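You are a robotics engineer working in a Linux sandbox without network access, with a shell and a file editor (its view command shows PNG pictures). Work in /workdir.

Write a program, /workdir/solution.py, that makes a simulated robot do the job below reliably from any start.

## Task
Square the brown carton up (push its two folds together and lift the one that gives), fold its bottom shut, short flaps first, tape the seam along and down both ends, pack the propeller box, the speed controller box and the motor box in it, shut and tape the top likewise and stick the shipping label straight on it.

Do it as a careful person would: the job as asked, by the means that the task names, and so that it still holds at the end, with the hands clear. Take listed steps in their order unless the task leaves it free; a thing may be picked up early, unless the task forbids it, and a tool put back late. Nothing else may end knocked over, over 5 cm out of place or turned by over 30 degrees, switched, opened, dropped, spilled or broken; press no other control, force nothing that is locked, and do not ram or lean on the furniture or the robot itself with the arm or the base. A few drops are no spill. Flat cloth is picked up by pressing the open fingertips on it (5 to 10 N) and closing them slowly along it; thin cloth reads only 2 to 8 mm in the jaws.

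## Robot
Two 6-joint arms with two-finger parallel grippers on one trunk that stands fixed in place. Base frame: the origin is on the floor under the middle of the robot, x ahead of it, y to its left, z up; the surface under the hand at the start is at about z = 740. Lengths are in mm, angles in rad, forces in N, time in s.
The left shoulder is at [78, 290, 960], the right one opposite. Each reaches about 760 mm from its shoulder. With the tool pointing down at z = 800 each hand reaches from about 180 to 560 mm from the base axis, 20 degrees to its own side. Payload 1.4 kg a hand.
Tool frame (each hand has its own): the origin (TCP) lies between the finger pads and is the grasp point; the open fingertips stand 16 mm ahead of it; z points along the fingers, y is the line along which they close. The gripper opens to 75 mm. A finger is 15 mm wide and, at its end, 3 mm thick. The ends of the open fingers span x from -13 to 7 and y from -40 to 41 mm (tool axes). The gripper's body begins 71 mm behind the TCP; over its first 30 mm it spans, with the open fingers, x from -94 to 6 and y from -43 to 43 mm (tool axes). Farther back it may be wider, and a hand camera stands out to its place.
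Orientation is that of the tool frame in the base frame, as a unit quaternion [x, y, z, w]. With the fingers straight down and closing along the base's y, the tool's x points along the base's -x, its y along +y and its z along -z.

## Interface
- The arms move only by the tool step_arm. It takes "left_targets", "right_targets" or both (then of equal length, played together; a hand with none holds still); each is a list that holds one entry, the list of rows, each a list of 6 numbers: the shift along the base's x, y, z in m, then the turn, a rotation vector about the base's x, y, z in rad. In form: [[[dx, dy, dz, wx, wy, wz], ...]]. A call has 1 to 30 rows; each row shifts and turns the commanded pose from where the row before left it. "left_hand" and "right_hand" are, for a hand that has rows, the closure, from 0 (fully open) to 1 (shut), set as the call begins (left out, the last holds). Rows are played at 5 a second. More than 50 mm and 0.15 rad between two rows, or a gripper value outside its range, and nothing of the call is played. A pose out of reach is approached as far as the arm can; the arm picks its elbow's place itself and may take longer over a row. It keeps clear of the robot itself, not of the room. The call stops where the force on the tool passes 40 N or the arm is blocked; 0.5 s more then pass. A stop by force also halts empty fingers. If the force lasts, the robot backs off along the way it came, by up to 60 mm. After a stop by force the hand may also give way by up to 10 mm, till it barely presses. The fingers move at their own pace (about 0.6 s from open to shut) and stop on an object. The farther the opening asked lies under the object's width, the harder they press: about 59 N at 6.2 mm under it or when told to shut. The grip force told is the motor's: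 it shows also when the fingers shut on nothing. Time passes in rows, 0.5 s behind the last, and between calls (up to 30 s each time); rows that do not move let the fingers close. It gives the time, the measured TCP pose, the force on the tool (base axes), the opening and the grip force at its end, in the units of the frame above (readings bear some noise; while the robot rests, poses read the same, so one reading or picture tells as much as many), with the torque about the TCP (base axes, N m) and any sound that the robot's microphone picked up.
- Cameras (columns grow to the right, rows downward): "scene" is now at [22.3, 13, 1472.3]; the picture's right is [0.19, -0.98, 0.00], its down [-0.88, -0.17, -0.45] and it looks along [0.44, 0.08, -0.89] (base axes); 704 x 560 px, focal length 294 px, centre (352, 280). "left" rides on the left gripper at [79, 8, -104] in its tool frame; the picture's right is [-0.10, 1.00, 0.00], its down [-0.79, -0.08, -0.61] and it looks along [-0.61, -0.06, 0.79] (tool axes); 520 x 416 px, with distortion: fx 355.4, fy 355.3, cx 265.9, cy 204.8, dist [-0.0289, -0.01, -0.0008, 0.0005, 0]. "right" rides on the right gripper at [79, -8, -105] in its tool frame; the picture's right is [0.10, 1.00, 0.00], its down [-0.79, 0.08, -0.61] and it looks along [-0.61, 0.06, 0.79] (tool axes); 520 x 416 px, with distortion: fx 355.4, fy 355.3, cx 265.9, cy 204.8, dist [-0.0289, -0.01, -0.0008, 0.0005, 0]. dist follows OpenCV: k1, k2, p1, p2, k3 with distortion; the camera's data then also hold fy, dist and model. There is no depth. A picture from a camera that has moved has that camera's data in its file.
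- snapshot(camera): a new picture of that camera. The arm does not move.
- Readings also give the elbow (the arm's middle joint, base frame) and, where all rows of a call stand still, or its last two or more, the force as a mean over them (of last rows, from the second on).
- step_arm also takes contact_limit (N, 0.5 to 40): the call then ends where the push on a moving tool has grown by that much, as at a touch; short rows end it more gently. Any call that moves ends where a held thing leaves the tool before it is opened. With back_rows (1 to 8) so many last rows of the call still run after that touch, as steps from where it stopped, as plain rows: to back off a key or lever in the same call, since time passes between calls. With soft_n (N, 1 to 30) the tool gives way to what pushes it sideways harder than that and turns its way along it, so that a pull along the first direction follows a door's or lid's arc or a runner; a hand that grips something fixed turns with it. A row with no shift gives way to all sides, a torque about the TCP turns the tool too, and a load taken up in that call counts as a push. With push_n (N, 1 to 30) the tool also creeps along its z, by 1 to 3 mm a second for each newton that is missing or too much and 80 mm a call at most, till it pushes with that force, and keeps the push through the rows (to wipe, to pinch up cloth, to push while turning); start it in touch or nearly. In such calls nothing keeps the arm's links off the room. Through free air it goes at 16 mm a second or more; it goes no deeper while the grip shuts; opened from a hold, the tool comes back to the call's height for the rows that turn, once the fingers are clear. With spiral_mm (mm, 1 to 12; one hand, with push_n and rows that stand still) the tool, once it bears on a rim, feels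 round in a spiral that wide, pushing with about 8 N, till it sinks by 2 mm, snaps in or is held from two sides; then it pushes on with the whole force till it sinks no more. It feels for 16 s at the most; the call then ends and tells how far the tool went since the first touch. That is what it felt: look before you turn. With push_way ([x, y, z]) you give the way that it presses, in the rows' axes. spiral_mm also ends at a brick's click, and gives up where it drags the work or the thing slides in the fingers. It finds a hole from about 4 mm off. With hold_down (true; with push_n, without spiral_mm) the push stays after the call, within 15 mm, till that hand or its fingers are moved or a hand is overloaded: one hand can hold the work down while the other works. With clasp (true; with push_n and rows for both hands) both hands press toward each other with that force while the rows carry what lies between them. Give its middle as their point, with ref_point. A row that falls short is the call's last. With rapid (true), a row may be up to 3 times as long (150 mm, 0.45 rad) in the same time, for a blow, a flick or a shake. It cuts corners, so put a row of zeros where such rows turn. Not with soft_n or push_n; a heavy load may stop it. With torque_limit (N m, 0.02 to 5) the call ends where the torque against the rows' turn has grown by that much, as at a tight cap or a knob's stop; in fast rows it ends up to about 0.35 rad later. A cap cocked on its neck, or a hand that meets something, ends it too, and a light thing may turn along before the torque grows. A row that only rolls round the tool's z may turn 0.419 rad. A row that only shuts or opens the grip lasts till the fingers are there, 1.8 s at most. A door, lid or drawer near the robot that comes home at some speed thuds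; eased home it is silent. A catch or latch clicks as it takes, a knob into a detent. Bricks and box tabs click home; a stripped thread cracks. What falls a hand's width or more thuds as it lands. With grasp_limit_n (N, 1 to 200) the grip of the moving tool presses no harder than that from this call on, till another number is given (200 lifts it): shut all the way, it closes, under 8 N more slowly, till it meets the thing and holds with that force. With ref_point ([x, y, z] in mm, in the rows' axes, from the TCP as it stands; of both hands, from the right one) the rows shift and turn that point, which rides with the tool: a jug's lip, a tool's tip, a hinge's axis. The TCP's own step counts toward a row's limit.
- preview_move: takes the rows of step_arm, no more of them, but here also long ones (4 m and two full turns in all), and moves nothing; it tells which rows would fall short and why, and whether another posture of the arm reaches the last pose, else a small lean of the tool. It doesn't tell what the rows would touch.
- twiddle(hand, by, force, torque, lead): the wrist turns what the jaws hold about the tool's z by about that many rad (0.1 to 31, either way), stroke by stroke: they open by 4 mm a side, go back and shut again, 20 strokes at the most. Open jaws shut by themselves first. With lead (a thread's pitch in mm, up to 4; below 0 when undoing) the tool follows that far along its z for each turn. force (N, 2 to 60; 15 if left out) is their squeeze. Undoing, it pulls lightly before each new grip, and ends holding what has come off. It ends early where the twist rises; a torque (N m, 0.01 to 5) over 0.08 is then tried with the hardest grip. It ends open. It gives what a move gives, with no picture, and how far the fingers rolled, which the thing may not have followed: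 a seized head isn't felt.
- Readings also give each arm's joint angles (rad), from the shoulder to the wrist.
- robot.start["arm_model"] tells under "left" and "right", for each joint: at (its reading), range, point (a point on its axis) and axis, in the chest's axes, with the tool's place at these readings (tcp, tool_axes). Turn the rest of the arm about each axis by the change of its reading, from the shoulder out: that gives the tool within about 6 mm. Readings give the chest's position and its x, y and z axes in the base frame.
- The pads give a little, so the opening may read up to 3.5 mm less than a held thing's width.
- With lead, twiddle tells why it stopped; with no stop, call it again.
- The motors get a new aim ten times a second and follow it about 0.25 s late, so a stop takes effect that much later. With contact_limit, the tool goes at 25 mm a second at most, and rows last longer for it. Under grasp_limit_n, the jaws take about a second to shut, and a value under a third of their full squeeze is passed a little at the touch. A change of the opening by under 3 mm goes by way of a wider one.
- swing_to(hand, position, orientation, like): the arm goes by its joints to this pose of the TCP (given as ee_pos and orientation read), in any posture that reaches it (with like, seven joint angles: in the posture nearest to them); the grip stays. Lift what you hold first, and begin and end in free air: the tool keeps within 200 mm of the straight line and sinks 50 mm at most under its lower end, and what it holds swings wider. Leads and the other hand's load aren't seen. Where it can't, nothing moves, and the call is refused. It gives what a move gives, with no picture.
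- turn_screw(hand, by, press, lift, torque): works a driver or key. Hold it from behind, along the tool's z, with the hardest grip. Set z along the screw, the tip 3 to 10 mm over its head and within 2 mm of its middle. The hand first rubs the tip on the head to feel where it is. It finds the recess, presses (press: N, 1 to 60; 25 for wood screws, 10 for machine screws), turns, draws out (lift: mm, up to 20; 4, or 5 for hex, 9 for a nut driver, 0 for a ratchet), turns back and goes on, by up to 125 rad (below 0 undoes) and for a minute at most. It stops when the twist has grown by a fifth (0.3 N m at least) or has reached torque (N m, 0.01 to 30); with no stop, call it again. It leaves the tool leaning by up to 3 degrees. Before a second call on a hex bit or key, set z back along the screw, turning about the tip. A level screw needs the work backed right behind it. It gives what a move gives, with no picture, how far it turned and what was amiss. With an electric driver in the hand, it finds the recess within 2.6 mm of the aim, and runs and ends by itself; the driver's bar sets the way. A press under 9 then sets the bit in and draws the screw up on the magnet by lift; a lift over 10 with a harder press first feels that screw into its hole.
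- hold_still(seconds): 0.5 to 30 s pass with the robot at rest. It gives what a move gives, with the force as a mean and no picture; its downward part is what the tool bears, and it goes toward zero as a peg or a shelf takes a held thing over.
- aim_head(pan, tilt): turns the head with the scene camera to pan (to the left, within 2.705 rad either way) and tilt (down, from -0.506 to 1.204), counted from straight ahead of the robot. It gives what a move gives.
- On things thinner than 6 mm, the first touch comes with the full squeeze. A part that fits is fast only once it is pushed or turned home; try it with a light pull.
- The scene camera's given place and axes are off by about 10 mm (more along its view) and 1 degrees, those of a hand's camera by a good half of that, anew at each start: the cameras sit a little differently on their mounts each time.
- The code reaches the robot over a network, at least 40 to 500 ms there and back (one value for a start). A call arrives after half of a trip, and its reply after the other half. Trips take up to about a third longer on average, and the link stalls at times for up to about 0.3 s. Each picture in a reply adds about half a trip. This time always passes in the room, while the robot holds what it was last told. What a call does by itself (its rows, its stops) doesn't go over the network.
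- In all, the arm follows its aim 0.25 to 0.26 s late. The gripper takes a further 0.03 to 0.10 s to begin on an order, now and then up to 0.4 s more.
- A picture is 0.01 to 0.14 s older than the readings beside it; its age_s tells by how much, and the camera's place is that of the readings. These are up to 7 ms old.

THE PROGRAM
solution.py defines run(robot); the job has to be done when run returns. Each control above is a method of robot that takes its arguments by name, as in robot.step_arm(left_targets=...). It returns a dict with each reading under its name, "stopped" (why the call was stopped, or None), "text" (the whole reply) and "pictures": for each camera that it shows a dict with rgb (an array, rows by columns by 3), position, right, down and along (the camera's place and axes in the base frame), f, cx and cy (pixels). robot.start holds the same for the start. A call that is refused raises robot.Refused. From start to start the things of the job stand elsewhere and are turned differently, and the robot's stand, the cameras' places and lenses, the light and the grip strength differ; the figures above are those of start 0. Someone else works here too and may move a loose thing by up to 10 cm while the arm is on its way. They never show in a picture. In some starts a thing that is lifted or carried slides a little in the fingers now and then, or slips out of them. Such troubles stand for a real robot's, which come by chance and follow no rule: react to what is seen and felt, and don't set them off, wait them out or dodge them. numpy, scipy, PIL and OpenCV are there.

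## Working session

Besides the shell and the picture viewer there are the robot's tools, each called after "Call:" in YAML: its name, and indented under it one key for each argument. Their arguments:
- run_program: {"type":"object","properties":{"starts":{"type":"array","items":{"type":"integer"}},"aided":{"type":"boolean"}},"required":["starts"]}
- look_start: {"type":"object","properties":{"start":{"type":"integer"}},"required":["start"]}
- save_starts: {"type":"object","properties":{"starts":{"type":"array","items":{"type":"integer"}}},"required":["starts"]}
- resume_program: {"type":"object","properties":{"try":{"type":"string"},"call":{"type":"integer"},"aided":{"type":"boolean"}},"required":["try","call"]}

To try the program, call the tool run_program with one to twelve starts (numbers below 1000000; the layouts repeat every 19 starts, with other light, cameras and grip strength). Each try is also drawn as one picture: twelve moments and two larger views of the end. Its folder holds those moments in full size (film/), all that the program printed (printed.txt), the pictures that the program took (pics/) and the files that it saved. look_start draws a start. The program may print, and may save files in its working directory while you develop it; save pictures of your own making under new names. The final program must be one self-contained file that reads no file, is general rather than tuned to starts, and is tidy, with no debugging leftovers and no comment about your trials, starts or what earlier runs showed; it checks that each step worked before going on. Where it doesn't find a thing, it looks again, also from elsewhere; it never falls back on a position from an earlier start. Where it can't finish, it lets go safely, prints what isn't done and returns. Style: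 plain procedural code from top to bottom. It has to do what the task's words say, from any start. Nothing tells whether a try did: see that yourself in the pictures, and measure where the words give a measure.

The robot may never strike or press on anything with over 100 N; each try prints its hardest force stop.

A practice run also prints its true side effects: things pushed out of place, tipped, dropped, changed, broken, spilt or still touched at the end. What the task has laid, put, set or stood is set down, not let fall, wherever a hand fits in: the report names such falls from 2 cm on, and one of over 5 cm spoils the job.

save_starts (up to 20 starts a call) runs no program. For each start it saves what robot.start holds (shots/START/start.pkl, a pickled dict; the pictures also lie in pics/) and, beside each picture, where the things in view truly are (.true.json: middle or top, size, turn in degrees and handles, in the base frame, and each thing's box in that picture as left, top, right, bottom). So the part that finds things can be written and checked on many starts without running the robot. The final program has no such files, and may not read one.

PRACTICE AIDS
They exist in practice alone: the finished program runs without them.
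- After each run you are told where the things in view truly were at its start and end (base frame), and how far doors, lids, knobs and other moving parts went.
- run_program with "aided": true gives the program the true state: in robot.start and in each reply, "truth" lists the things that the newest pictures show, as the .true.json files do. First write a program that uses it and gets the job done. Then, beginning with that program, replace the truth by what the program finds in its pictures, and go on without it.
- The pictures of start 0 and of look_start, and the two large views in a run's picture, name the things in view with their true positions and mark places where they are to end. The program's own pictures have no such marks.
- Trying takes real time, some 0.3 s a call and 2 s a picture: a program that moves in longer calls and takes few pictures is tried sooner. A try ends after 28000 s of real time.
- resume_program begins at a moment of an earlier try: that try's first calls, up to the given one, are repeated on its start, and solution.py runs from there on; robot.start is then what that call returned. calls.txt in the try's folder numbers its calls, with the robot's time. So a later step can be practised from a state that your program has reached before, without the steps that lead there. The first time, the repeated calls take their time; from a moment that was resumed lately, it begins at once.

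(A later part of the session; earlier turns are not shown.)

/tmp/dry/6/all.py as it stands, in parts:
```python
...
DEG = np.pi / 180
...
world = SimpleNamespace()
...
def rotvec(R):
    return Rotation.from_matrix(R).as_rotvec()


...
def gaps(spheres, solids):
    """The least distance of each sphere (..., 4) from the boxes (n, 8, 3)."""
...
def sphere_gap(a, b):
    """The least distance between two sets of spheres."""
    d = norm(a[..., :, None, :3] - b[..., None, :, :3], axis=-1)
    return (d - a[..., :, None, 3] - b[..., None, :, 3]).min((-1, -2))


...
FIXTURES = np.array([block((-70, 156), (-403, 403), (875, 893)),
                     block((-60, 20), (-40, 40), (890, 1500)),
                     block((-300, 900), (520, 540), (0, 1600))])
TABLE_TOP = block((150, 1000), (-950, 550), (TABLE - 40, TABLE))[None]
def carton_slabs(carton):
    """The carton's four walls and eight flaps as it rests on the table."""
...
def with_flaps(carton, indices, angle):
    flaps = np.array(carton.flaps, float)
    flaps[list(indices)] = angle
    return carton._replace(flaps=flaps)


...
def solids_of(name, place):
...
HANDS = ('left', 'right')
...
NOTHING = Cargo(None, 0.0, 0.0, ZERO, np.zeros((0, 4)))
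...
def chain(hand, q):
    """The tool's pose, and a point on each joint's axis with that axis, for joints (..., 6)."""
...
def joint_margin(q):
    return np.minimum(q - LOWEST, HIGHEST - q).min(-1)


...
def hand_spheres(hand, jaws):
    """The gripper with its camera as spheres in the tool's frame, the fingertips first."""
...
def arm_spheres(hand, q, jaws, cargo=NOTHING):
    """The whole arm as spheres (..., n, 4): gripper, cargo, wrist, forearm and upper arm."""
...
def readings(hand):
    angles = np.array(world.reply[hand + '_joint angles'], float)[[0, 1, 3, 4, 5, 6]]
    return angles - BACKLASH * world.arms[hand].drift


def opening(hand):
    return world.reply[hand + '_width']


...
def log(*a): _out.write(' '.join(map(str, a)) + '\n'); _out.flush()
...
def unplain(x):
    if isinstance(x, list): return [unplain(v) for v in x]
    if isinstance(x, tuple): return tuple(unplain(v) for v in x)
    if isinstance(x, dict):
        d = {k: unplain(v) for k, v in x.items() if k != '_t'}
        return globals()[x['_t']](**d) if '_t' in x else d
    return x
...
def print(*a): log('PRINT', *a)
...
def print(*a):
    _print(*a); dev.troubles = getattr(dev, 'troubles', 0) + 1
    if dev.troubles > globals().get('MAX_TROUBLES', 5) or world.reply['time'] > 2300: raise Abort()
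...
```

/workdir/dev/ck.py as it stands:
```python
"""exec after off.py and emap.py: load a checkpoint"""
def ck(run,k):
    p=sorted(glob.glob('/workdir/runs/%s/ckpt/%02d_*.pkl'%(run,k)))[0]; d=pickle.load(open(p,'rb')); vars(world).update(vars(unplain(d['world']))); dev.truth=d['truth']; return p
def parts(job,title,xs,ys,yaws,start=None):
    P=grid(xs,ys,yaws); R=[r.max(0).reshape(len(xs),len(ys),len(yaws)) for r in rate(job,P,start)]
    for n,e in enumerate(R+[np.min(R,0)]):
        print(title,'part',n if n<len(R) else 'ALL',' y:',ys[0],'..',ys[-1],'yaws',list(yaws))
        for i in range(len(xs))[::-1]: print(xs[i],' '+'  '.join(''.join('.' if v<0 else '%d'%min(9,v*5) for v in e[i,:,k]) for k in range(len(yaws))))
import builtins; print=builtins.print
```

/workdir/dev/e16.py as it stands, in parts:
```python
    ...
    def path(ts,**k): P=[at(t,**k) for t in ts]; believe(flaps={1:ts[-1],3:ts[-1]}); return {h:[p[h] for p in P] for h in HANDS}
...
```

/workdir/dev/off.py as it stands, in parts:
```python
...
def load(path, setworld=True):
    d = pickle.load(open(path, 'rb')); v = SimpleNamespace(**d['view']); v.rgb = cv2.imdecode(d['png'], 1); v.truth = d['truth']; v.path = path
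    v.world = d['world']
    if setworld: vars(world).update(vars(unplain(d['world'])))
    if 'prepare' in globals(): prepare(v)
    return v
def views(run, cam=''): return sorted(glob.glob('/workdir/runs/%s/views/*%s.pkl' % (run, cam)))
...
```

```bash
cd /workdir; for s in 45 44 48 54 57 42 51 47 56 40; do echo "== $s"; grep -n "PRINT\|GAVE\|ABORT\|Error\|leant\|CHECK " runs/051_start$s/out.txt | cut -c1-130 | head -14; done
```

```text
== 45
311:PRINT fold the long bottom flaps: a long flap does not give way
331:PRINT fold the long bottom flaps: there is no place for the carton
351:PRINT fold the long bottom flaps: there is no place for the carton
371:PRINT fold the long bottom flaps: there is no place for the carton
390:PRINT fold the long bottom flaps: there is no place for the carton
391:GAVE UP fold the long bottom flaps
== 44
352:PRINT fold the long bottom flaps: stopped in row 13 (left hand): the arm was blocked; the commanded pose is now the measured o
379:PRINT tape the bottom: the fingers do not get round the tape gun
460:PRINT tape the bottom: the fingers do not get round the tape gun
747:      CHECK in carton propeller box True 0.0777
792:      CHECK in carton speed controller box True 0.0357
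842:      CHECK in carton motor box True 0.0470
950:PRINT fold the long top flaps: stopped in row 13 (left hand): the arm was blocked; the commanded pose is now the measured one
959:PRINT fold the long top flaps: stopped in row 5 (left hand): the held thing left the tool; the commanded pose is now the measu
1002:PRINT fold the long top flaps: stopped in row 6 (left hand): the arm was blocked; the commanded pose is now the measured one
1003:ABORTED
== 48
64:PRINT make room: the propeller box is not where it was seen
387:PRINT tape the bottom: the roller has left its track on the right end
437:PRINT tape the bottom: the roller has left its track on the right end
484:PRINT tape the bottom: the roller has left its track on the right end
724:      CHECK in carton propeller box True 0.0945
750:      CHECK in carton speed controller box True 0.0464
776:      CHECK in carton motor box True 0.0424
854:PRINT tape the top: the right hand could not follow its way
875:PRINT tape the top: the right hand could not follow its way
876:ABORTED
== 54
563:      CHECK in carton propeller box True 0.0800
612:      CHECK in carton speed controller box True 0.0324
659:      CHECK in carton motor box True 0.0549
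732:PRINT fold the long top flaps: a long flap does not give way
801:PRINT fold the long top flaps: stopped in row 13 (left hand): the arm was blocked; the commanded pose is now the measured one
853:PRINT fold the long top flaps: stopped in row 10 (left hand): the arm was blocked; the commanded pose is now the measured one
904:PRINT fold the long top flaps: stopped in row 10 (left hand): the arm was blocked; the commanded pose is now the measured one
953:PRINT fold the long top flaps: stopped in row 10 (left hand): the arm was blocked; the commanded pose is now the measured one
954:GAVE UP fold the long top flaps
== 57
318:PRINT tape the bottom: the roller has left its track on the right end
366:PRINT tape the bottom: the roller has left its track on the right end
576:      CHECK in carton propeller box True 0.0987
610:PRINT pack the boxes: the right hand could not follow its way
631:PRINT pack the boxes: the speed controller box is not where it was seen
652:PRINT pack the boxes: the right hand could not follow its way
687:      CHECK in carton speed controller box True 0.0408
711:      CHECK in carton motor box True 0.0459
795:PRINT fold the long top flaps: stopped in row 13 (left hand): the arm was blocked; the commanded pose is now the measured one
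796:ABORTED
== 42
156:PRINT square the carton up: a hand has slipped off its fold
596:      CHECK in carton propeller box True 0.0835
641:      CHECK in carton speed controller box True 0.0409
688:      CHECK in carton motor box True 0.0458
774:PRINT fold the long top flaps: stopped in row 13 (left hand): the arm was blocked; the commanded pose is now the measured one
793:PRINT fold the long top flaps: stopped in row 10 (left hand): the arm was blocked; the commanded pose is now the measured one
842:PRINT fold the long top flaps: stopped in row 10 (left hand): the arm was blocked; the commanded pose is now the measured one
980:      CHECK white 0.95
982:PRINT take the label: the label is still on the feeder
1011:      CHECK white 0.96
1013:PRINT take the label: the label is still on the feeder
1014:ABORTED
== 51
153:PRINT square the carton up: a hand has slipped off its fold
217:PRINT square the carton up: a hand has slipped off its fold
272:PRINT square the carton up: a hand has slipped off its fold
434:PRINT fold the long bottom flaps: stopped in row 13 (left hand): the arm was blocked; the commanded pose is now the measured o
551:PRINT tape the bottom: the roller has left its track on the right end
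764:PRINT pack the boxes: the propeller box is out of reach
765:ABORTED
== 47
75:PRINT square the carton up: the tape gun is in the way
97:PRINT square the carton up: the tape gun is in the way
119:PRINT square the carton up: the tape gun is in the way
141:PRINT square the carton up: the tape gun is in the way
163:PRINT square the carton up: the tape gun is in the way
164:GAVE UP square the carton up
== 56
68:PRINT make room: stopped in row 8 (left hand): the held thing left the tool; the commanded pose is now the measured one
102:PRINT make room: stopped in row 7 (left hand): the held thing left the tool; the commanded pose is now the measured one
420:PRINT tape the bottom: the roller has left its track on the right end
470:PRINT tape the bottom: the roller has left its track on the right end
517:PRINT tape the bottom: the roller has left its track on the right end
568:PRINT tape the bottom: the roller has left its track on the right end
569:ABORTED
== 40
378:PRINT tape the bottom: stopped in row 9 (right hand): the held thing left the tool; the commanded pose is now the measured one
398:PRINT tape the bottom: the tape gun cannot be taken up
419:PRINT tape the bottom: the tape gun cannot be taken up
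439:PRINT tape the bottom: the tape gun cannot be taken up
467:PRINT tape the bottom: the tape gun cannot be taken up
468:GAVE UP tape the bottom
```

```bash
cd /workdir; cat dev/f.sh; sed -n '338,353p' runs/051_start44/out.txt | cut -c1-150; echo; sed -n '783,796p' runs/051_start57/out.txt | cut -c1-150; echo;  sed -n '720,733p' runs/051_start54/out.txt | cut -c1-150; echo; sed -n '300,311p' runs/051_start45/out.txt | cut -c1-150
```

```text
#!/bin/bash
# f.sh out.txt from to : compact move log between two call numbers
awk -v a=$2 -v b=$3 '{ if ($1+0>0) n=$1+0; if (n>=a && n<=b) print }' $1 | grep -v "FIND\|park\|withdraw\|ease max" | cut -c1-140 | sed 's/  */ /g; s/\[ /[/g; s/ \]/]/g; s/\] \[[^]]*\] F/] F/; s/\.\([] ]\)/\1/g; s/known.*err/err/' | awk '{ if ($2+0>0 && $1+0>0) $2=""; print }'
 212    FIND scene motor box [ 319.1  299.2 -149.1] q 0.73 err [13.1 -9.8 -1.1]
 212    SEEN T1 [ 341.8 -129.6   -6.3] wall 88 flaps [44 86  2 86  1  1  1  3] q 0.6993703311021591
        TRUE T1 [ 333.  -126.8   -5.8] wall 88 flaps [41 83 -1 88  0  1  1  1] known 11111011 res 0.9 err [ 8.8 -2.8 -0.5]
 212  >> arrange long_folding
      ease max 1.25 at [ 341.8 -129.6   -6.3], n>0.7: 1 of 1
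      << arrange [None]
 213  590 approach l [426.   7. 975.] e [ 2.1 -0.5 -1. ] [-0.1 -0.2  0.2] F [-0.6  0.4 -0. ] w34
 215  594 work l [420. -56. 957.] e [-2.3 -0.1 -5. ] [-0.1  0.8  0.2] F [-0.5  1.  -0.2] w34
 216  596 bend_long_fl l [420. -56. 957.] e [ 0.8 -1.3 -1.7] [-0.3  0.2  0.4] F [-0.7  1.1 -0.1] w3
 217  598 work l [420. -56. 957.] e [ 1.9 -0.8 -3.5] [0.2 0.2 0.7] F [-0.8  1.1 -8.4] w3
 218  602 work l [401. -53. 952.] e [ 1.3  0.3 -2. ] [-0.2  0.6  0.2] F [-0.1 -0.6 -9.5] w3
 219  605 work l [385. -52. 940.] e [-0.5  0.7 -2. ] [-0.2  0.1  0.1] F [-0.  -0.2 -9.5] w3
      !! stopped in row 13 (left hand): the arm was blocked; the commanded pose is now the measured one
 220  609 work l [375. -51. 922.] e [ 0.6  0.4 -3.6] [-0.4 -0.3 -0.1] F [-1.3  2.9  0.6] w3
PRINT fold the long bottom flaps: stopped in row 13 (left hand): the arm was blocked; the commanded pose is now the measured one
 220  >> withdraw

        TRUE T3 [ 400.1 -208.1   -1.1] wall 92 flaps [90 90 90 87  0 83 41 88] known 11101111 res 0.8 err [-4.1 -1.5  0.1]
 542  >> arrange long_folding
      ease max 1.16 at [ 396.  -209.6   -1. ], n>0.7: 1 of 1
      << arrange [None]
 543 1430 approach l [469. -66. 906.] e [-0.2  1.4 -1.5] [0.4 0.3 0. ] F [ 0.3 -0.6  0.3] w34
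 545 1433 work l [ 468. -129.  888.] e [-1.7  1.6 -4.4] [ 0.3  0.4 -0.1] F [ 0.1 -0.2  0.2] w34
 546 1435 bend_long_fl l [ 468. -129.  888.] e [-0.2  1.2 -4.5] [0.4 0.3 0.1] F [-0.2  0.1  0.4] w3
 547 1437 work l [ 468. -129.  888.] e [-0.4  1.2 -3.6] [0.4 0.2 0.1] F [-0.1  0.  -8.6] w3
 548 1441 work l [ 448. -128.  884.] e [ 1.8  2.6 -1.8] [0.1 2.  0.5] F [ 1.  -2.6 -9.8] w3
 549 1444 work l [ 432. -128.  871.] e [ 1.1  3.1 -1.8] [0.2 0.7 0.4] F [ 0.9 -2.1 -9.6] w3
      !! stopped in row 13 (left hand): the arm was blocked; the commanded pose is now the measured one
 550 1448 work l [ 422. -128.  854.] e [ 2.6  3.6 -1.4] [ 0.  -0.1  0.5] F [-0.1  1.2  0.3] w3
PRINT fold the long top flaps: stopped in row 13 (left hand): the arm was blocked; the commanded pose is now the measured one
ABORTED

 468    SEEN T3 [ 393.8 -246.7  -10.4] wall 90 flaps [90 86 89 86  2 86  0 86] q 0.5265420143855061
        TRUE T3 [ 404.8 -247.   -10.5] wall 90 flaps [90 90 90 90  1 77  1 84] known 11111111 res 0.9 err [-11.    0.3   0.1]
      ease max 0.60 at [ 393.8 -246.7  -10.4], n>0.7: 0 of 1
      ease max 0.78 at [ 335. -250.    2.], n>0.7: 5 of 315
      ease max 1.25 at [ 365. -250.  -10.], n>0.7: 122 of 148
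      << arrange [None]
 469 1182 approach l [350. -88. 907.] e [-0.4 -0.  -6. ] [0.6 0.1 0.3] F [-0.4  1.5  1.3] w34
 471 1184 work l [ 339. -150.  889.] e [-1.3  0.7 -6.3] [0.7 0.5 0.3] F [-0.3  1.2  1.1] w34
 472 1186 bend_long_fl l [ 339. -150.  889.] e [-1.   0.8 -7.4] [0.8 0.4 0.4] F [-0.4  1.4  1.3] w3
 473 1188 work l [ 339. -150.  889.] e [-1.3 -0.3 -7.9] [0.8 0.4 0.3] F [-0.4  2.1 -7.4] w3
 474 1192 work l [ 359. -153.  884.] e [-0.8  0.6 -2.9] [-0.4 -2.2 -1.1] F [ 0.1  0.4 -7.9] w3
 475 1195 work l [ 375. -156.  872.] e [14.1 -4.8 23.7] [-4.  -6.6 -0. ] F [ -1.3  -0.2 -11.4] w3
PRINT fold the long top flaps: a long flap does not give way
 475  >> withdraw

        TRUE T1 [ 349.9 -169.1   -5.3] wall 87 flaps [41 86 -1 88  1  1  1  1] known 11111010 res 0.9 err [-6.4 -1.5  0.1]
 211  >> arrange long_folding
      ease max 1.13 at [ 343.5 -170.5   -5.2], n>0.7: 1 of 1
      << arrange [None]
 212  522 approach l [427. -33. 975.] e [-1.9 -1.2 -4.5] [0.5 0.5 0.1] F [-0.2  1.5  1.1] w34
 214  525 work l [422. -96. 957.] e [-2.  -1.1 -4.1] [ 0.5  0.2 -0.2] F [-0.   1.1  1. ] w34
 215  526 bend_long_fl l [422. -96. 957.] e [-1.2 -1.6 -3.8] [ 0.5  0.3 -0.1] F [-0.1  1.2  1.1] w3
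 216  528 work l [422. -96. 957.] e [-0.7 -1.2 -5.5] [0.8 0.6 0.3] F [-0.3  1.5 -7.5] w3
 217  532 work l [402. -94. 952.] e [-2.1 -0.5 -5.9] [ 0.5  1.3 -0.2] F [-0.1  0.7 -8.4] w3
 218  535 work l [385. -92. 940.] e [-3.2 -0.6 -4.5] [ 0.4  1.1 -0.7] F [ 0.7 -0.6 -8.9] w3
 219  538 work l [375. -91. 922.] e [-0.5 -2.3 24. ] [-4.   4.8 -0.9] F [  5.5  -8.9 -10.6] w4
PRINT fold the long bottom flaps: a long flap does not give way
```

```bash
cd /workdir; cat > /tmp/t.py <<'E'
exec(open('/workdir/dev/off.py').read()); exec(open('/workdir/dev/emap.py').read()); exec(open('/workdir/dev/ck.py').read())
import re
rows=[]
for run in sorted(glob.glob('/workdir/runs/05[01]_*')):
    L=pickle.load(open(run+'/log.pkl','rb'))
    prev=None
    for n,name,kw,r,A in L:
        if name!='step_arm': continue
        for h in HANDS:
            if h+'_targets' not in kw or h not in A: continue
            q=np.array(r[h+'_joint angles'])[[0,1,3,4,5,6]]; p,R=chain(h,q)[:2]; ps,Rs=chain(h,A[h][0])[:2]
            d=norm(p-ps); a=norm(rotvec(Rs@R.T))/DEG
            if r['stopped'] and 'blocked' in r['stopped'] or a>17.5 or d>85: rows.append((run[-7:],n,h[0],round(d),round(a,1),(A[h][0]-q)/DEG,(r['stopped'] or '')[:45]))
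print(len(rows))
for r in rows:
    if r[-1]: print(*r)
ok=[r for r in rows if not r[-1]]
for r in sorted(ok,key=lambda r:-r[4])[:8]: print(*r)
for r in sorted(ok,key=lambda r:-r[3])[:5]: print(*r)
E
python /tmp/t.py
```

```text
129
start16 526 l 142 20.2 [  1.9  12.4   2.1   3.7   6.9 -13.6] stopped in row 7 (left hand): the force on th
start16 540 l 138 22.2 [  2.   12.9   1.5   3.7   7.2 -14. ] stopped in row 26 (left hand): the force on t
start16 565 l 138 20.6 [  2.   12.8   1.7   3.5   7.  -13.8] stopped in row 27 (left hand): the force on t
start16 579 l 135 22.6 [  2.   13.2   1.1   3.8   7.1 -13.6] stopped in row 26 (left hand): the force on t
start16 605 l 137 19.9 [  2.2  12.6   2.2   3.2   7.5 -14. ] stopped in row 27 (left hand): the force on t
_start8 461 l 135 21.6 [  1.8  12.8   1.5   4.3   7.2 -14.1] stopped in row 6 (left hand): the force on th
start40 232 l 186 21.9 [ 21.1   8.5  -9.  -10.4   1.3   1.6] stopped in row 9 (right hand): the held thing
start40 232 r 280 113.4 [ 15.3 -28.2  17.4 -27.7 -29.2 -71.1] stopped in row 9 (right hand): the held thing
start42 510 l 113 19.2 [ 0.1  5.1  2.3 11.5  0.5  0.7] stopped in row 13 (left hand): the arm was bl
start42 524 l 112 19.0 [ 0.4  4.4  3.1 11.1  1.3  0.7] stopped in row 10 (left hand): the arm was bl
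start42 552 l 115 20.6 [ 0.2  4.5  2.4 12.8  0.6  1.9] stopped in row 10 (left hand): the arm was bl
start44 220 l 86 18.8 [ 0.5  2.1  2.5 13.2  1.8  1.4] stopped in row 13 (left hand): the arm was bl
start44 584 l 105 18.5 [ 0.3  4.2  2.3 11.9  0.4  0.5] stopped in row 13 (left hand): the arm was bl
start44 589 l 426 126.8 [-46.1 -33.2 -27.4 117.9  33.2  53.2] stopped in row 5 (left hand): the held thing 
start44 613 l 99 18.0 [ 0.4  4.4  2.3 10.3  2.6  1.2] stopped in row 6 (left hand): the arm was blo
start51 280 l 96 18.3 [ 0.6  3.3  3.1 11.2  2.2  1. ] stopped in row 13 (left hand): the arm was bl
start54 516 l 111 18.5 [ 0.6  4.6  3.  10.4  1.3  0.6] stopped in row 13 (left hand): the arm was bl
start54 543 l 113 19.1 [ 0.4  4.8  2.8 10.7  1.4  1.2] stopped in row 10 (left hand): the arm was bl
start54 570 l 114 19.6 [ 0.3  4.6  2.9 11.4  1.3  1.2] stopped in row 10 (left hand): the arm was bl
start54 595 l 107 18.8 [ 0.3  4.3  2.8 10.9  2.   1.2] stopped in row 10 (left hand): the arm was bl
start57 550 l 110 20.0 [ 0.7  4.3  2.4 12.4  0.9  1.7] stopped in row 13 (left hand): the arm was bl
start16 116 r 96 23.0 [  4.5   0.9   3.3  14.6 -13.2   2.9] 
_start0 183 l 118 22.7 [-0.2  5.7  2.7 14.3  2.4 -3.6] 
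start16 115 r 88 20.7 [  4.1   0.5   3.   13.2 -12.    2.7] 
start48 393 l 98 19.8 [-0.2  4.8  3.9  9.4  7.8 -0. ] 
_start1 257 l 99 19.7 [0.1 5.  4.1 8.7 7.7 0.5] 
start57 308 l 100 19.7 [-0.2  5.2  4.   8.7  7.9  0.3] 
start51 401 l 98 19.5 [-0.   5.   4.2  8.5  7.9  0.3] 
start54 262 l 98 19.5 [-0.3  5.1  3.4  9.7  6.5  0.2] 
start16 525 l 121 17.2 [ 1.   6.8  3.5  7.7  3.1 -5.7] 
start45 219 l 120 18.9 [ 0.9  6.6  3.2 11.7  2.9 -6. ] 
_start0 183 l 118 22.7 [-0.2  5.7  2.7 14.3  2.4 -3.6] 
_start8 460 l 114 17.8 [ 1.1  6.7  3.   8.3  3.3 -5.9] 
start42 551 l 109 19.0 [ 0.2  4.3  2.6 11.6  1.   1. ] 
```

```bash
cd /workdir; cat > /tmp/t.py <<'E'
exec(open('/workdir/dev/off.py').read()); exec(open('/workdir/dev/emap.py').read()); exec(open('/workdir/dev/ck.py').read())
import re
np.set_printoptions(precision=2)
for run,ns in (('44',(218,219,220,613)),('57',(549,550)),('42',(551,552)),('48',range(0)),):
    L=pickle.load(open('/workdir/runs/051_start%s/log.pkl'%run,'rb'))
    for n,name,kw,r,A in L:
        if n in ns:
            h='left'; q=np.array(r[h+'_joint angles'])[[0,1,3,4,5,6]]
            print(run,n,len(kw['left_targets'][0]),'q',q,'sent',A[h][0],r['left_ft_force'],r['left_moment'],r['left_width'],r['left_gripper_force'],r['time'])
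            if n==220: print(r['text'][:700]); print(np.array(kw['left_targets'][0])*[1000,1000,1000,57,57,57])
# all final bends
for run in sorted(glob.glob('/workdir/runs/051_*')):
    L={e[0]:e for e in pickle.load(open(run+'/log.pkl','rb'))}; o=[]
    for line in open(run+'/out.txt'):
        if 'bend_long_fl' in line and line.strip().endswith(('w3','w4')):
            n=int(line.split()[0])+4
            if n in L and 'left_targets' in L[n][2]:
                _,_,kw,r,A=L[n]; q=np.array(r['left_joint angles'])[[0,1,3,4,5,6]]; p,R=chain('left',q)[:2]; ps,Rs=chain('left',A['left'][0])[:2]
                o.append('%s%.0f/%.1f J6%+.1f'%('*' if r['stopped'] else '',norm(p-ps),norm(rotvec(Rs@R.T))/DEG,q[5]))
    print(run[-2:],' | '.join(o))
E
python /tmp/t.py
```

```text
44 218 13 q [ 0.55  0.35  2.09 -0.37  0.63 -0.77] sent [ 0.56  0.38  2.15 -0.23  0.7  -0.77] [3.7, -1.1, 8.8] [0.14, 0.18, -0.19] 2.7 53.9 601.6
44 219 13 q [ 0.61  0.34  2.36 -0.8   0.75 -1.02] sent [ 0.62  0.39  2.4  -0.61  0.79 -1.01] [1.2, 1.5, 9.9] [-0.01, 0.12, -0.29] 2.7 54.0 605.1
44 220 13 q [ 0.65  0.53  2.49 -1.29  0.83 -1.29] sent [ 0.66  0.57  2.53 -1.06  0.86 -1.27] [0.3, -1.2, 1.2] [0.17, 0.23, 0.02] 2.7 53.6 609.1
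time: 609.1
left_ee_pos: [379.0, -46.3, 905.3]
left_orientation: [0.718, 0.203, -0.071, 0.661]
left_ft_force: [0.3, -1.2, 1.2]
left_moment: [0.17, 0.23, 0.02]
left_width: 2.7
left_gripper_force: 53.6
left_joint angles: [0.654, 0.529, 0.0, 2.489, -1.29, 0.829, -1.295]
left_elbow: [180.9, 206.8, 1188.0]
right_ee_pos: [289.7, -431.0, 995.2]
right_orientation: [0.258, 0.96, -0.036, 0.106]
right_ft_force: [0.0, 0.0, 0.2]
right_moment: [-0.02, 0.05, 0.0]
right_width: 0.0
right_gripper_force: 41.3
right_joint angles: [-0.51, -0.068, 0.0, 1.817, 1.169, 1.587, 0.014]
right_elbow: [62.0, -300.9, 1223.2]
left joints allow a turn about the tool's z of: [0.698, -3.316]
chest position: [-0.0, 0.1, 960.0]

[[-0.88  0.03 -2.05 -0.11 -1.74 -0.4 ]
 [-0.83 -0.   -2.03 -0.11 -1.75 -0.4 ]
 [-0.77 -0.04 -2.   -0.11 -1.76 -0.4 ]
 [-0.72 -0.08 -1.96 -0.12 -1.76 -0.4 ]
 [-0.49 -0.15 -2.06 -0.13 -1.77 -0.4 ]
 [-0.44 -0.19 -2.02 -0.13 -1.78 -0.41]
 [-0.38 -0.23 -1.99 -0.14 -1.78 -0.41]
 [-0.34 -0.27 -1.95 -0.14 -1.79 -0.41]
 [-0.09 -0.34 -2.01 -0.15 -1.8  -0.41]
 [-0.05 -0.38 -1.98 -0.16 -1.8  -0.41]
 [-0.01 -0.42 -1.94 -0.16 -1.81 -0.41]
 [ 0.04 -0.46 -1.9  -0.17 -1.82 -0.41]
 [ 0.    0.    0.    0.    0.    0.  ]]
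44 613 6 q [ 0.68  0.77  1.74 -0.53  0.82 -0.65] sent [ 0.69  0.84  1.78 -0.35  0.86 -0.63] [-0.8, 1.1, 1.5] [0.28, -0.01, 0.06] 2.7 54.0 1630.6
57 549 13 q [ 0.72  0.76  2.   -0.94  0.93 -1.  ] sent [ 0.73  0.84  2.05 -0.76  0.96 -0.99] [-0.6, 2.7, 11.2] [0.09, 0.09, -0.04] 2.6 59.1 1444.4
57 550 13 q [ 0.76  0.92  2.07 -1.32  1.02 -1.33] sent [ 0.77  1.    2.11 -1.1   1.04 -1.3 ] [0.0, 1.6, 0.7] [0.08, 0.18, 0.08] 2.6 59.2 1448.4
42 551 10 q [ 0.87  0.79  2.05 -1.11  1.04 -1.07] sent [ 0.88  0.86  2.1  -0.91  1.06 -1.05] [-1.8, 2.0, 11.9] [0.04, 0.09, 0.29] 2.7 52.1 1494.3
42 552 10 q [ 0.9   0.91  2.08 -1.35  1.11 -1.31] sent [ 0.91  0.98  2.12 -1.13  1.12 -1.28] [-0.5, 1.5, 1.9] [0.15, 0.16, 0.07] 2.7 51.6 1497.7
40 
42 24/4.7 J6+0.8 | 83/17.7 J6-1.3 | 46/7.8 J6+1.1 | 21/2.7 J6-1.0 | 11/0.9 J6-0.8 | *115/20.6 J6-1.3
44 35/6.1 J6+0.7 | *86/18.8 J6-1.3 | 46/7.6 J6+1.1 | 21/2.8 J6-0.9
45 34/5.1 J6+1.0 | 120/18.9 J6-1.2
47 
48 30/5.6 J6+0.8 | 89/18.3 J6-1.4 | 31/5.4 J6+0.7 | 83/17.0 J6-1.4
51 19/2.6 J6-1.0 | 65/16.0 J6-1.4
54 28/5.8 J6+1.0 | 89/18.7 J6-1.3 | 20/4.1 J6+0.3 | 48/6.8 J6+1.0 | 24/2.9 J6-1.0 | 23/2.8 J6-1.1 | 22/2.5 J6-1.1 | 12/1.2 J6-0.9
56 30/5.7 J6+0.9 | 88/17.7 J6-1.3
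57 36/6.1 J6+0.7 | 84/17.8 J6-1.4 | 45/6.3 J6+1.0 | *110/20.0 J6-1.3
```

```bash
cd /workdir; for s in 48 56; do n=$(grep -n "roller has left" runs/051_start$s/out.txt | head -1 | cut -d: -f1); sed -n "$((n-22)),${n}p" runs/051_start$s/out.txt | cut -c1-130 | sed 's/  */ /g'; done; echo; for s in 40 42 44 48 51 54 56 57; do python - $s <<'E'
import sys,re
T=open('/workdir/runs/051_start%s/out.txt'%sys.argv[1]).read().split('\n'); o=[]
for i,l in enumerate(T):
    if '>> hold_flaps_down' in l:
        R=[x for x in T[i:i+40] if re.search(r'work r|HEARD|PRINT',x)]
        k=[j for j,x in enumerate(R) if 'work r' in x]
        if len(k)>3: o.append(re.search(r' e (\[.*?\])',R[k[3]]).group(1).replace('  ',' ')+('H' if any('rip' in x for x in R[:k[3]]) else '-'))
print(sys.argv[1],*o)
E
done
```

```text
 247 644 settle r [ 499. -601. 771.] e [ 0.8 -0.4 0.4] [-0.2 -0.2 -0.1] F [-0.3 0.1 0.2] w48
 248 646 pick r [ 499. -601. 771.] e [ 0.7 -0.4 -0.1] [-0.2 -0.2 -0.3] F [-0.4 0.2 0.3] w22
 249 648 pick r [ 499. -601. 831.] e [ 2.7 -1.3 0.3] [-0.4 -0.4 -0.2] F [-0.7 0.1 0.4] w22
 249 >> hold_flaps_down
 251 658 approach r [ 503. -262. 939.] e [-4.5 1.1 -4. ] [ 0.5 0.9 -0.1] F [ 0.5 0.5 -0.3] w22
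 251 658 approach l [ 366. -103. 1006.] e [-0.1 -2.4 -3.1] [ 0.4 -0.1 -0.1] F [-0. 0.9 1. ] w75
 253 661 work l [ 366. -103. 959.] e [ 0.3 0. -1.8] [ 0.5 -0.3 0.2] F [0.1 0.4 0.5] w75
 254 663 work l [ 366. -103. 952.] e [ -0.9 4.3 -12.3] [1.9 0.6 0.4] F [-0.8 1.2 -5.4] w69
 255 664 work l [ 366. -103. 945.] e [ -2.2 5.6 -11.5] [2.4 0.7 0.4] F [-0.1 0.5 -7.4] w56
 256 666 work l [ 366. -103. 937.] e [ -1.7 6.5 -10.5] [2.3 0.7 0.6] F [-0.2 0.3 -8.7] w44
 257 668 work l [ 366. -103. 928.] e [-2.6 6. -8.3] [2.2 0.6 0.4] F [ 0.3 0. -10.2] w38
 258 670 work l [ 366. -103. 914.] e [-2.7 6.1 -0.1] [1.8 0.3 0.4] F [ 1.7 -1.8 -13.6] w34
 259 672 work r [ 496. -254. 864.] e [-5.4 2.8 -3.3] [ 0.5 1.1 -0.2] F [ 0.2 -0.1 0.2] w22
 260 674 settle r [ 496. -254. 864.] e [-3. 1.7 -2. ] [0.6 0.6 0.1] F [ 0.2 0.3 -0.3] w22
 261 675 settle r [ 496. -254. 864.] e [ 2.4 -1.4 1.8] [-0.1 -0.6 0.3] F [ 0. 0.3 -0.4] w22
 262 677 settle r [ 496. -254. 864.] e [-0.6 -1.8 -0.4] [-0.3 -0.1 0.3] F [0.8 0.5 0.6] w22
 263 678 work r [ 485. -241. 864.] e [-0.1 -3.6 1.6] [-0.4 -0.2 0.1] F [1.2 1.3 0.1] w22
 HEARD rip
 264 681 work l [ 366. -103. 914.] e [-2.9 6.2 -0.7] [1.7 0.3 0.5] F [ 3.2 -3.4 -13.3] w34
 264 681 work r [ 485. -240. 864.] e [ 4.8 -6.5 0.9] [-1.3 -1. -1.1] F [-3.5 5.1 0.1] w22
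 HEARD rip
 265 683 work r [ 485. -240. 903.] e [-43.5 36.9 28.9] [6.3 6.5 4.3] F [-0.5 -0.6 0.4] w22
PRINT tape the bottom: the roller has left its track on the right end
 269 661 pick r [ 474. -624. 771.] e [-2.8 0. -1.8] [ 0.4 0.1 -0.1] F [ 0.5 0.4 -0.5] w48
 270 663 settle r [ 474. -624. 771.] e [-0.4 0. 0.2] [0.3 0.1 0. ] F [ 0.5 -0.2 -0.4] w48
 271 664 pick r [ 474. -624. 771.] e [ 0.1 -1. 0.9] [ 0. 0. -0.1] F [ 0.3 -0.1 -0.4] w22
 272 667 pick r [ 474. -624. 831.] e [-0.1 0. 2.9] [-0.6 0.1 0.1] F [-0.4 0. 0.2] w22
 272 >> hold_flaps_down
 274 676 approach r [ 506. -262. 939.] e [-1.2 -1.5 -2.5] [-0.1 0.5 -0.3] F [0.4 0.4 0.2] w22
 274 676 approach l [ 367. -104. 1006.] e [-0.7 -2.8 -0.6] [ 0.3 -0.3 -0.2] F [0.5 0.6 0.3] w74
 276 678 work l [ 367. -104. 959.] e [-2.9 0. -4.7] [1. 0. 0.1] F [0.8 0.6 0.6] w74
 277 680 work l [ 367. -104. 952.] e [ -8.8 7.3 -14.3] [3. 1.4 0.3] F [ 1.2 0.4 -6.8] w69
 278 682 work l [ 367. -104. 945.] e [ -8.7 10.5 -14.5] [3.5 1.6 0.6] F [ 1.4 -0.3 -8.6] w56
 279 683 work l [ 367. -104. 937.] e [ -8.7 9.7 -12.8] [3. 1.4 0.4] F [ 1.3 -0.2 -9.9] w46
 280 684 work l [ 367. -104. 928.] e [ -8.7 9.9 -11. ] [3.2 1.5 0.4] F [ 1.8 -0.8 -11.3] w38
 281 686 work l [ 367. -104. 914.] e [-8.4 9.5 -4.3] [2.7 1.2 0.5] F [ 2.8 -2.1 -13.9] w33
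 282 688 work r [ 499. -254. 864.] e [-4.2 1. -2.9] [ 0.2 1.2 -0.3] F [0.6 0.1 0.7] w22
 283 690 settle r [ 499. -254. 864.] e [-2.3 0.9 -0.1] [0.2 0.5 0. ] F [0.4 0.1 0.2] w22
 284 691 settle r [ 499. -254. 864.] e [0.4 0.5 1.5] [ 0.1 -0.4 0.4] F [-0.1 -0. -0.4] w22
 285 692 work r [ 488. -242. 864.] e [ 2.4 -0.2 3.4] [ 0.2 -1. 0.5] F [-0.4 0.3 -1.2] w22
 HEARD rip
 286 694 work l [ 367. -104. 914.] e [-7.9 9.8 -4.2] [2.5 1.2 0.5] F [ 4.1 -4. -13.8] w33
 286 694 work r [ 487. -241. 864.] e [ 6.4 -3.8 1.2] [-0.6 -1. -0.4] F [-4.1 4.4 -0.6] w22
 HEARD rip, rip
 287 697 work r [ 487. -241. 903.] e [-46.1 41.8 32.3] [7.3 6.6 4.7] F [-2.4 -1.6 -1.5] w22
PRINT tape the bottom: the roller has left its track on the right end

40
42 [ 6.3 -6.6 -4.2]H [ 7.5 -4.7 -3.4]H
44 [ 4.5 -1.8 -0.5]H
48 [-43.5 36.9 28.9]H [-24.9 20.3 20.3]H [-44.1 37.2 33.8]H [ 4.4 -3.8 -8.2]H
51 [-47.3 40.3 30.9]H [ 3.9 -3.4 -3.1]H
54 [-1.5 0.1 6.7]H
56 [-46.1 41.8 32.3]H [-46.4 39.5 31.8]H [-46.4 41.2 32.1]H [-50.2 43.2 33.5]H
57 [-24.  26.7 21.2]H [-46.9 43.7 35.2]H [ 1.6 -0.9 -0.2]H
```

```bash
cd /workdir; for f in runs/04[4-9]*/out.txt runs/05[01]*/out.txt; do python - $f <<'E'
import sys,re
T=open(sys.argv[1]).read().split('\n')
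for i,l in enumerate(T):
    if '>> hold_flaps_down' in l or '>> run_tape' in l:
        o=[]; h=''
        for x in T[i:i+75]:
            if 'HEARD' in x: h=str(x.count('rip'))+('s' if 'snap' in x else '')
            elif 'PRINT' in x or '>> put' in x: break
            elif re.search(r'(work|settle) r',x):
                if h:
                    p=re.search(r'\[(.*?)\] e \[(.*?)\]',x); z=float(p.group(1).split()[2]); e=list(map(float,p.group(2).split()))
                    o.append('%s@%.0f%+.0f'%(h,z,e[2]))
                h=''
        if o: print(sys.argv[1][5:-8],*o)
E
done 2>&1 | tail -32
```

```text
048_start1 2@903-8 1@919-0 2@919+0 1@919-1 1@899-1 2@859-1 0s@859+4
048_start7 2@903-8 1@919+0 2@919+0 1@919-1 1@899-2 1@859-3 0s@859+3
048_start8 1@903-11 1@921+3 1@919-39 0s@919-15 1@899+22 1@899+19 0s@859+45
050_start1 1@859+3 2@903+33 2@919-1 4@919-1 1@899-2 1@859-1 0s@859+3
050_start1 1@790+4 2@834+30 3@850-2 4@850-1 1@830-2 1@790-1 2s@790+2
050_start16 2@903+2 1@919+6 2@919+5 1@919-3 1@899-2 2@859+0 0s@859+5
050_start8 2@903-0 1@919+5 2@919+5 1@919-0 1@899-0 2@859-0 0s@859+1
050_start8 1@790+3 2s@834+2 1@850+7 2@850+5 4@850+1 1@830-5 3s@790-2 1s@790+2
051_start42 1@864-4 1@903-4 1@919+5 2@919+4 4@919+2 1@899-0 2@864+1 0s@864+2
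051_start42 1@795-2 1@834-3 1@850+5 2@850+5 4@850+2 1@830-2 1@795-0 0s@795+2
051_start44 1@864+0 1@903-0 1@919-0 2@919-1 2@919-3 1@899+2 2@864+2 1@864+3 0s@864+4
051_start48 1@864+1 1@903+29
051_start48 1@864+1 2@903+20
051_start48 1@864+3 2@903+34
051_start48 1@864-8 1@903-8 1@919+1 2@919+1 1@919+0 1@899+2 2@864+2 0s@864+3
051_start51 1@864+3 1@903+31
051_start51 1@864+0 1@903-3 1@919-1 2@919-2 1@919-1 1@899-1 2@864+1 1@864+3 0s@864+4
051_start54 1@864+0 2@903+7 2@919-0 1@919-1 1@899-4 1@864-2 0s@864+0
051_start56 1@864+1 2@903+32
051_start56 1@864+5 1@903+32
051_start56 1@864+3 1@903+32
051_start56 1@864+6 1@903+34
051_start57 1@864+0 2@903+21
051_start57 1@864+5 1@903+35
051_start57 1@864+1 1@903-0 1@919+3 2@919+3 1@919-0 1@899-2 2@864-2 0s@864+3
```

```bash
cd /workdir; ls runs/051_start42/film runs/051_start42 | head -40; ls runs/051_start42/views | tail -8
```

```text
runs/051_start42:
calls.txt
ckpt
film
film.png
log.pkl
out.txt
pics
printed.txt
solution.py
views

runs/051_start42/film:
00_0s.png
01_374s.png
02_720s.png
03_989s.png
04_1237s.png
05_1338s.png
06_1418s.png
07_1518s.png
08_1706s.png
09_1741s.png
10_1761s.png
11_1794s.png
0633_scene.pkl
0635_scene.pkl
0645_scene.pkl
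0654_scene.pkl
0655_scene.pkl
0656_scene.pkl
0658_scene.pkl
0668_scene.pkl
```

```bash
cd /workdir; cat dev/off.py | head -30; cat > /tmp/t.py <<'E'
exec(open('/workdir/dev/off.py').read())
import builtins; print=builtins.print
ims=[]
for n in ('0635','0654','0655','0668'):
    d=pickle.load(open('/workdir/runs/051_start42/views/%s_scene.pkl'%n,'rb')); im=cv2.imdecode(d['png'],1)
    ims.append(cv2.resize(im[150:330,170:440],None,fx=2.4,fy=2.4,interpolation=cv2.INTER_CUBIC))
cv2.imwrite('/tmp/m.png',np.vstack([np.hstack(ims[:2]),np.hstack(ims[2:])])[...,::-1])
E
python /tmp/t.py; sed -n '966,982p' runs/051_start42/out.txt | cut -c1-130
```

```text
"""offline: exec src + overlay in this namespace, load dumped views"""
import glob, os, sys, pickle
os.makedirs('/tmp/off', exist_ok=True); os.chdir('/tmp/off')
exec(compile(''.join(open(f).read() for f in sorted(glob.glob('/workdir/src/*.py')) + ['/workdir/dev/overlay.py']), 'src', 'exec'))
def load(path, setworld=True):
    d = pickle.load(open(path, 'rb')); v = SimpleNamespace(**d['view']); v.rgb = cv2.imdecode(d['png'], 1); v.truth = d['truth']; v.path = path
    v.world = d['world']
    if setworld: vars(world).update(vars(unplain(d['world'])))
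    if 'prepare' in globals(): prepare(v)
    return v
def views(run, cam=''): return sorted(glob.glob('/workdir/runs/%s/views/*%s.pkl' % (run, cam)))
def mont(ims, cols, path='/tmp/m.png', w=None):
    if w: ims = [cv2.resize(i, (w, int(w * i.shape[0] / i.shape[1])), interpolation=cv2.INTER_AREA if w < i.shape[1] else cv2.INTER_CUBIC) for i in ims]
    H, W = max(i.shape[0] for i in ims), max(i.shape[1] for i in ims); out = np.zeros((H * -(-len(ims) // cols), W * cols, 3), np.uint8)
    for k, i in enumerate(ims): out[k // cols * H:k // cols * H + i.shape[0], k % cols * W:k % cols * W + i.shape[1]] = i
    cv2.imwrite(path, out[..., ::-1])
S8 = (1, 2, 4, 6, 9, 12, 14, 18)
def calibrated(s):
    """views of run 042 with their calibrated cameras, moved into the true frame"""
    E = pickle.load(open('/workdir/dev/cal042.pkl', 'rb'))[s]; vs = [load(p) for p in views('042_start%d' % s)]
    L = {e[0]: e for e in pickle.load(open('/workdir/runs/042_start%d/log.pkl' % s, 'rb'))}; dev.truth = {}
    c = np.r_[E['true'][:2], 0]; R = Rz(-E['carton'][2])
    for v in vs:
        if v.camera != 'scene': v.q = v.q - BACKLASH * L[v.n][4][v.camera][2]
        place_view(v, E[v.camera]); v.p = c + R @ (v.p - c - E['carton'] * [1, 1, 0]); v.R = R @ v.R; dev.truth.update(v.truth)
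    return vs
def ortho(v, place, z, half, k=3, R=None):
    g = np.stack(np.meshgrid(np.arange(-half[0] * k, half[0] * k), -np.arange(-half[1] * k, half[1] * k)), -1) / k
    P = np.dstack([g, 0 * g[..., 0]]); P = at_place((P if R is None else P @ R.T) + np.array(z if np.ndim(z) else [0, 0, z]), place)
    return cv2.remap(v.rgb, project(v, P).astype(np.float32), None, cv2.INTER_CUBIC)
 634 1715 take_label l [404.  23. 867.] e [-3.2 -0.2 -2.1] [-0.   0.7 -0.4] F [1.  0.3 0.1] w30
 635    FIND scene label feeder [509.3  53.8  17.2] q 0.53 err [0.3 5.8 1.2]
 636 1719 take_label l [414.  26. 817.] e [ 0.8 -2.7 25.3] [ 0.7 -3.4  0.3] F [ 3.7  0.1 -5.3] w29
 637 1720 settle l [414.  26. 817.] e [ 0.9 -1.8 23.1] [ 0.3 -3.4  0.5] F [ 3.2  0.  -4.9] w29
 638 1722 settle l [414.  26. 817.] e [ 0.8 -1.8 23. ] [ 0.2 -3.4  0.6] F [ 3.2  0.  -4.8] w29
 639 1723 settle l [414.  26. 817.] e [ 1.  -2.1 23. ] [ 0.1 -3.5  0.6] F [ 3.1  0.1 -4.8] w29
 640 1725 settle l [414.  26. 817.] e [ 1.  -2.1 23. ] [ 0.1 -3.5  0.6] F [ 3.1  0.1 -4.8] w29
 641 1727 take_label l [447.  35. 817.] e [  4.7 -12.9  20.1] [-3.5 -3.9  0.6] F [ 1.2  1.7 -3.8] w29
 642 1730 take_label l [447.  35. 817.] e [  8.4 -12.2   5.8] [-4.8 -2.1  0.3] F [-3.4  1.8  0.3] w0
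 643 1736 take_label l [404.  23. 922.] e [  2.2   0.  -23.6] [-2.1  2.6  0.5] F [-5.3  0.3  6.1] w0
 644 1741 park l [ 329.  324. 1000.] e [-0.1 -0.1 -1.4] [-0.   0.2 -0.1] F [-0.2 -0.   0.9] w0
 645    FIND scene tape gun [ 473.9 -626.1   19.2] q 0.60 err [ 7.9 10.9  1.2]
 645    SEEN T3 [ 458.2 -135.3   38.2] wall 90 flaps [90 87 90 87 89 86 89 86] q 0.6372788982950733
        TRUE T3 [ 453.1 -141.7   37.4] wall 89 flaps [90 87 90 87 90 86 90 90] known 00001011 res 0.6 err [5.1 6.4 0.8]
      CHECK white 0.95
 646 1744 take_label l [ 329.  324. 1000.] e [-0.3 -0.2 -1.7] [ 0.1  0.2 -0.3] F [-0.2  0.2  1.1] w30
PRINT take the label: the label is still on the feeder
```

View /tmp/m.png

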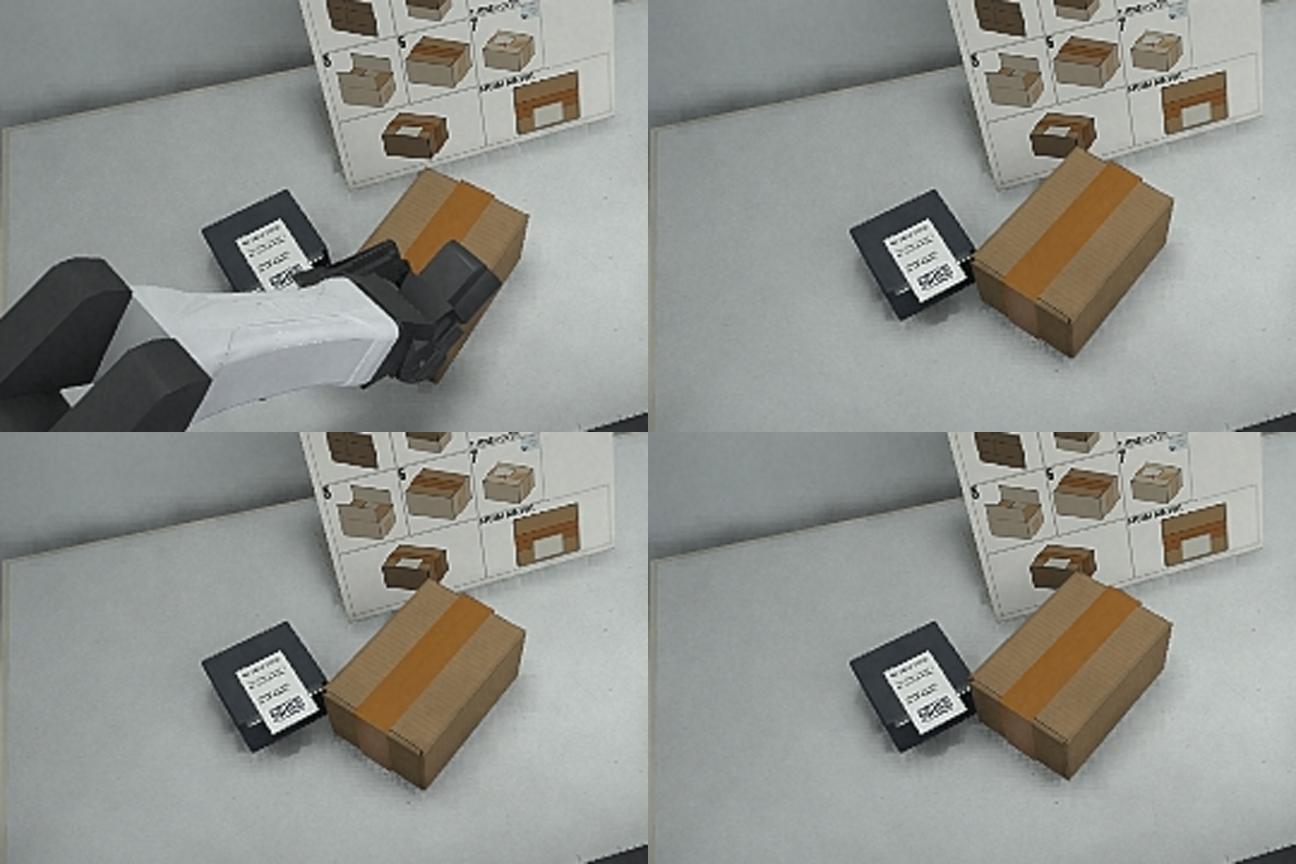

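```bash
cd /workdir; cat > dev/at.py <<'E'
"""state at a call of a run: world from the last view before it, joints from the log"""
exec(open('/workdir/dev/off.py').read()); exec(open('/workdir/dev/emap.py').read()); exec(open('/workdir/dev/ck.py').read())
_logs={}
def at(run,n):
    L=_logs.setdefault(run,None) or {e[0]:e for e in pickle.load(open('/workdir/runs/%s/log.pkl'%run,'rb'))}; _logs[run]=L
    p=[p for p in views(run) if int(os.path.basename(p)[:4])<=n][-1]; d=pickle.load(open(p,'rb')); vars(world).update(vars(unplain(d['world']))); world.reply=L[n][3]; return L[n]
def near(run,n,h,k=4,carton=None,cargo=NOTHING):
    e=at(run,n); q=readings(h); S=arm_spheres(h,q,opening(h),cargo); o=[]
    so=[(nm,solids_of(nm,p)) for nm,p in world.places.items()]+[('fix%d'%i,f[None]) for i,f in enumerate(FIXTURES)]+[('table',TABLE_TOP)]+[('slab%d'%i,s[None]) for i,s in enumerate(carton_slabs(carton or world.carton))]
    for nm,s in so:
        g=gaps(S[4:-3],s); o.append((round(g.min()),nm,int(g.argmin())+4))
    print(run,n,h,'q',q.round(2).tolist(),'margin %.2f'%joint_margin(q),sorted(o)[:k+3],'self %.0f'%sphere_gap(S[:-20],S[-6:]))
E
cat > /tmp/t.py <<'E'
exec(open('/workdir/dev/at.py').read())
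at('051_start54',475); near('051_start54',475,'left',carton=with_flaps(world.carton,[6],40))
at('051_start45',219); near('051_start45',219,'left',carton=with_flaps(world.carton,[2],55))
print(hand_spheres('left',3).round().astype(int).tolist())
E
python /tmp/t.py; dev/f.sh runs/051_start45/out.txt 219 227 | head -20; dev/f.sh runs/051_start54/out.txt 475 482 | head -12
```

```text
051_start54 475 left q [0.65, 0.97, 1.31, -0.26, 0.31, 0.28] margin 0.28 [(15, 'slab10', 5), (30, 'label feeder', 21), (35, 'slab8', 8), (54, 'slab11', 4), (56, 'slab3', 4), (73, 'slab0', 6), (84, 'slab2', 5)] self 251
051_start45 219 left q [0.76, 0.51, 2.35, -1.27, 0.94, -1.17] margin 0.26 [(-10, 'slab6', 5), (5, 'slab4', 7), (18, 'slab7', 7), (19, 'slab3', 7), (33, 'slab0', 12), (56, 'slab2', 5), (81, 'fix0', 25)] self 204
[[0, 4, 10, 7], [0, -4, 10, 7], [-5, 6, -8, 11], [-5, -6, -8, 11], [-10, 8, -28, 17], [-10, -8, -28, 17], [-18, 14, -50, 22], [-18, -14, -50, 22], [-65, 14, -64, 20], [-65, -14, -64, 20], [-18, -21, -82, 26], [-18, 21, -82, 26], [-70, -21, -82, 26], [-70, 21, -82, 26], [-44, 0, -110, 32], [-44, 0, -140, 32], [-44, 0, -170, 32], [0, 8, -126, 8], [20, 8, -126, 8], [40, 8, -126, 8], [60, 8, -126, 8], [86, 8, -113, 19]]
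219  work l [375 -91 922] e [-0.5 -2.3 24] F [5.5 -8.9 -10.6] w4
PRINT fold the long bottom flaps: a long flap does not give way
 227 SEEN T1 [287.8 -151.2 -29.4] wall 90 flaps [52 86 6 86 6 1 1 1] q 0.628038054041347
 TRUE T1 [321.3 -164.9 -28.7] wall 89 flaps [40 85 24 87 -21 1 1 1] err [-33.5 13.7 -0.7]
 227 >> arrange long_folding
 227 >> carry long_folding
PRINT fold the long bottom flaps: there is no place for the carton
475  work l [375 -156 872] e [14.1 -4.8 23.7] F [-1.3 -0.2 -11.4] w3
PRINT fold the long top flaps: a long flap does not give way
```

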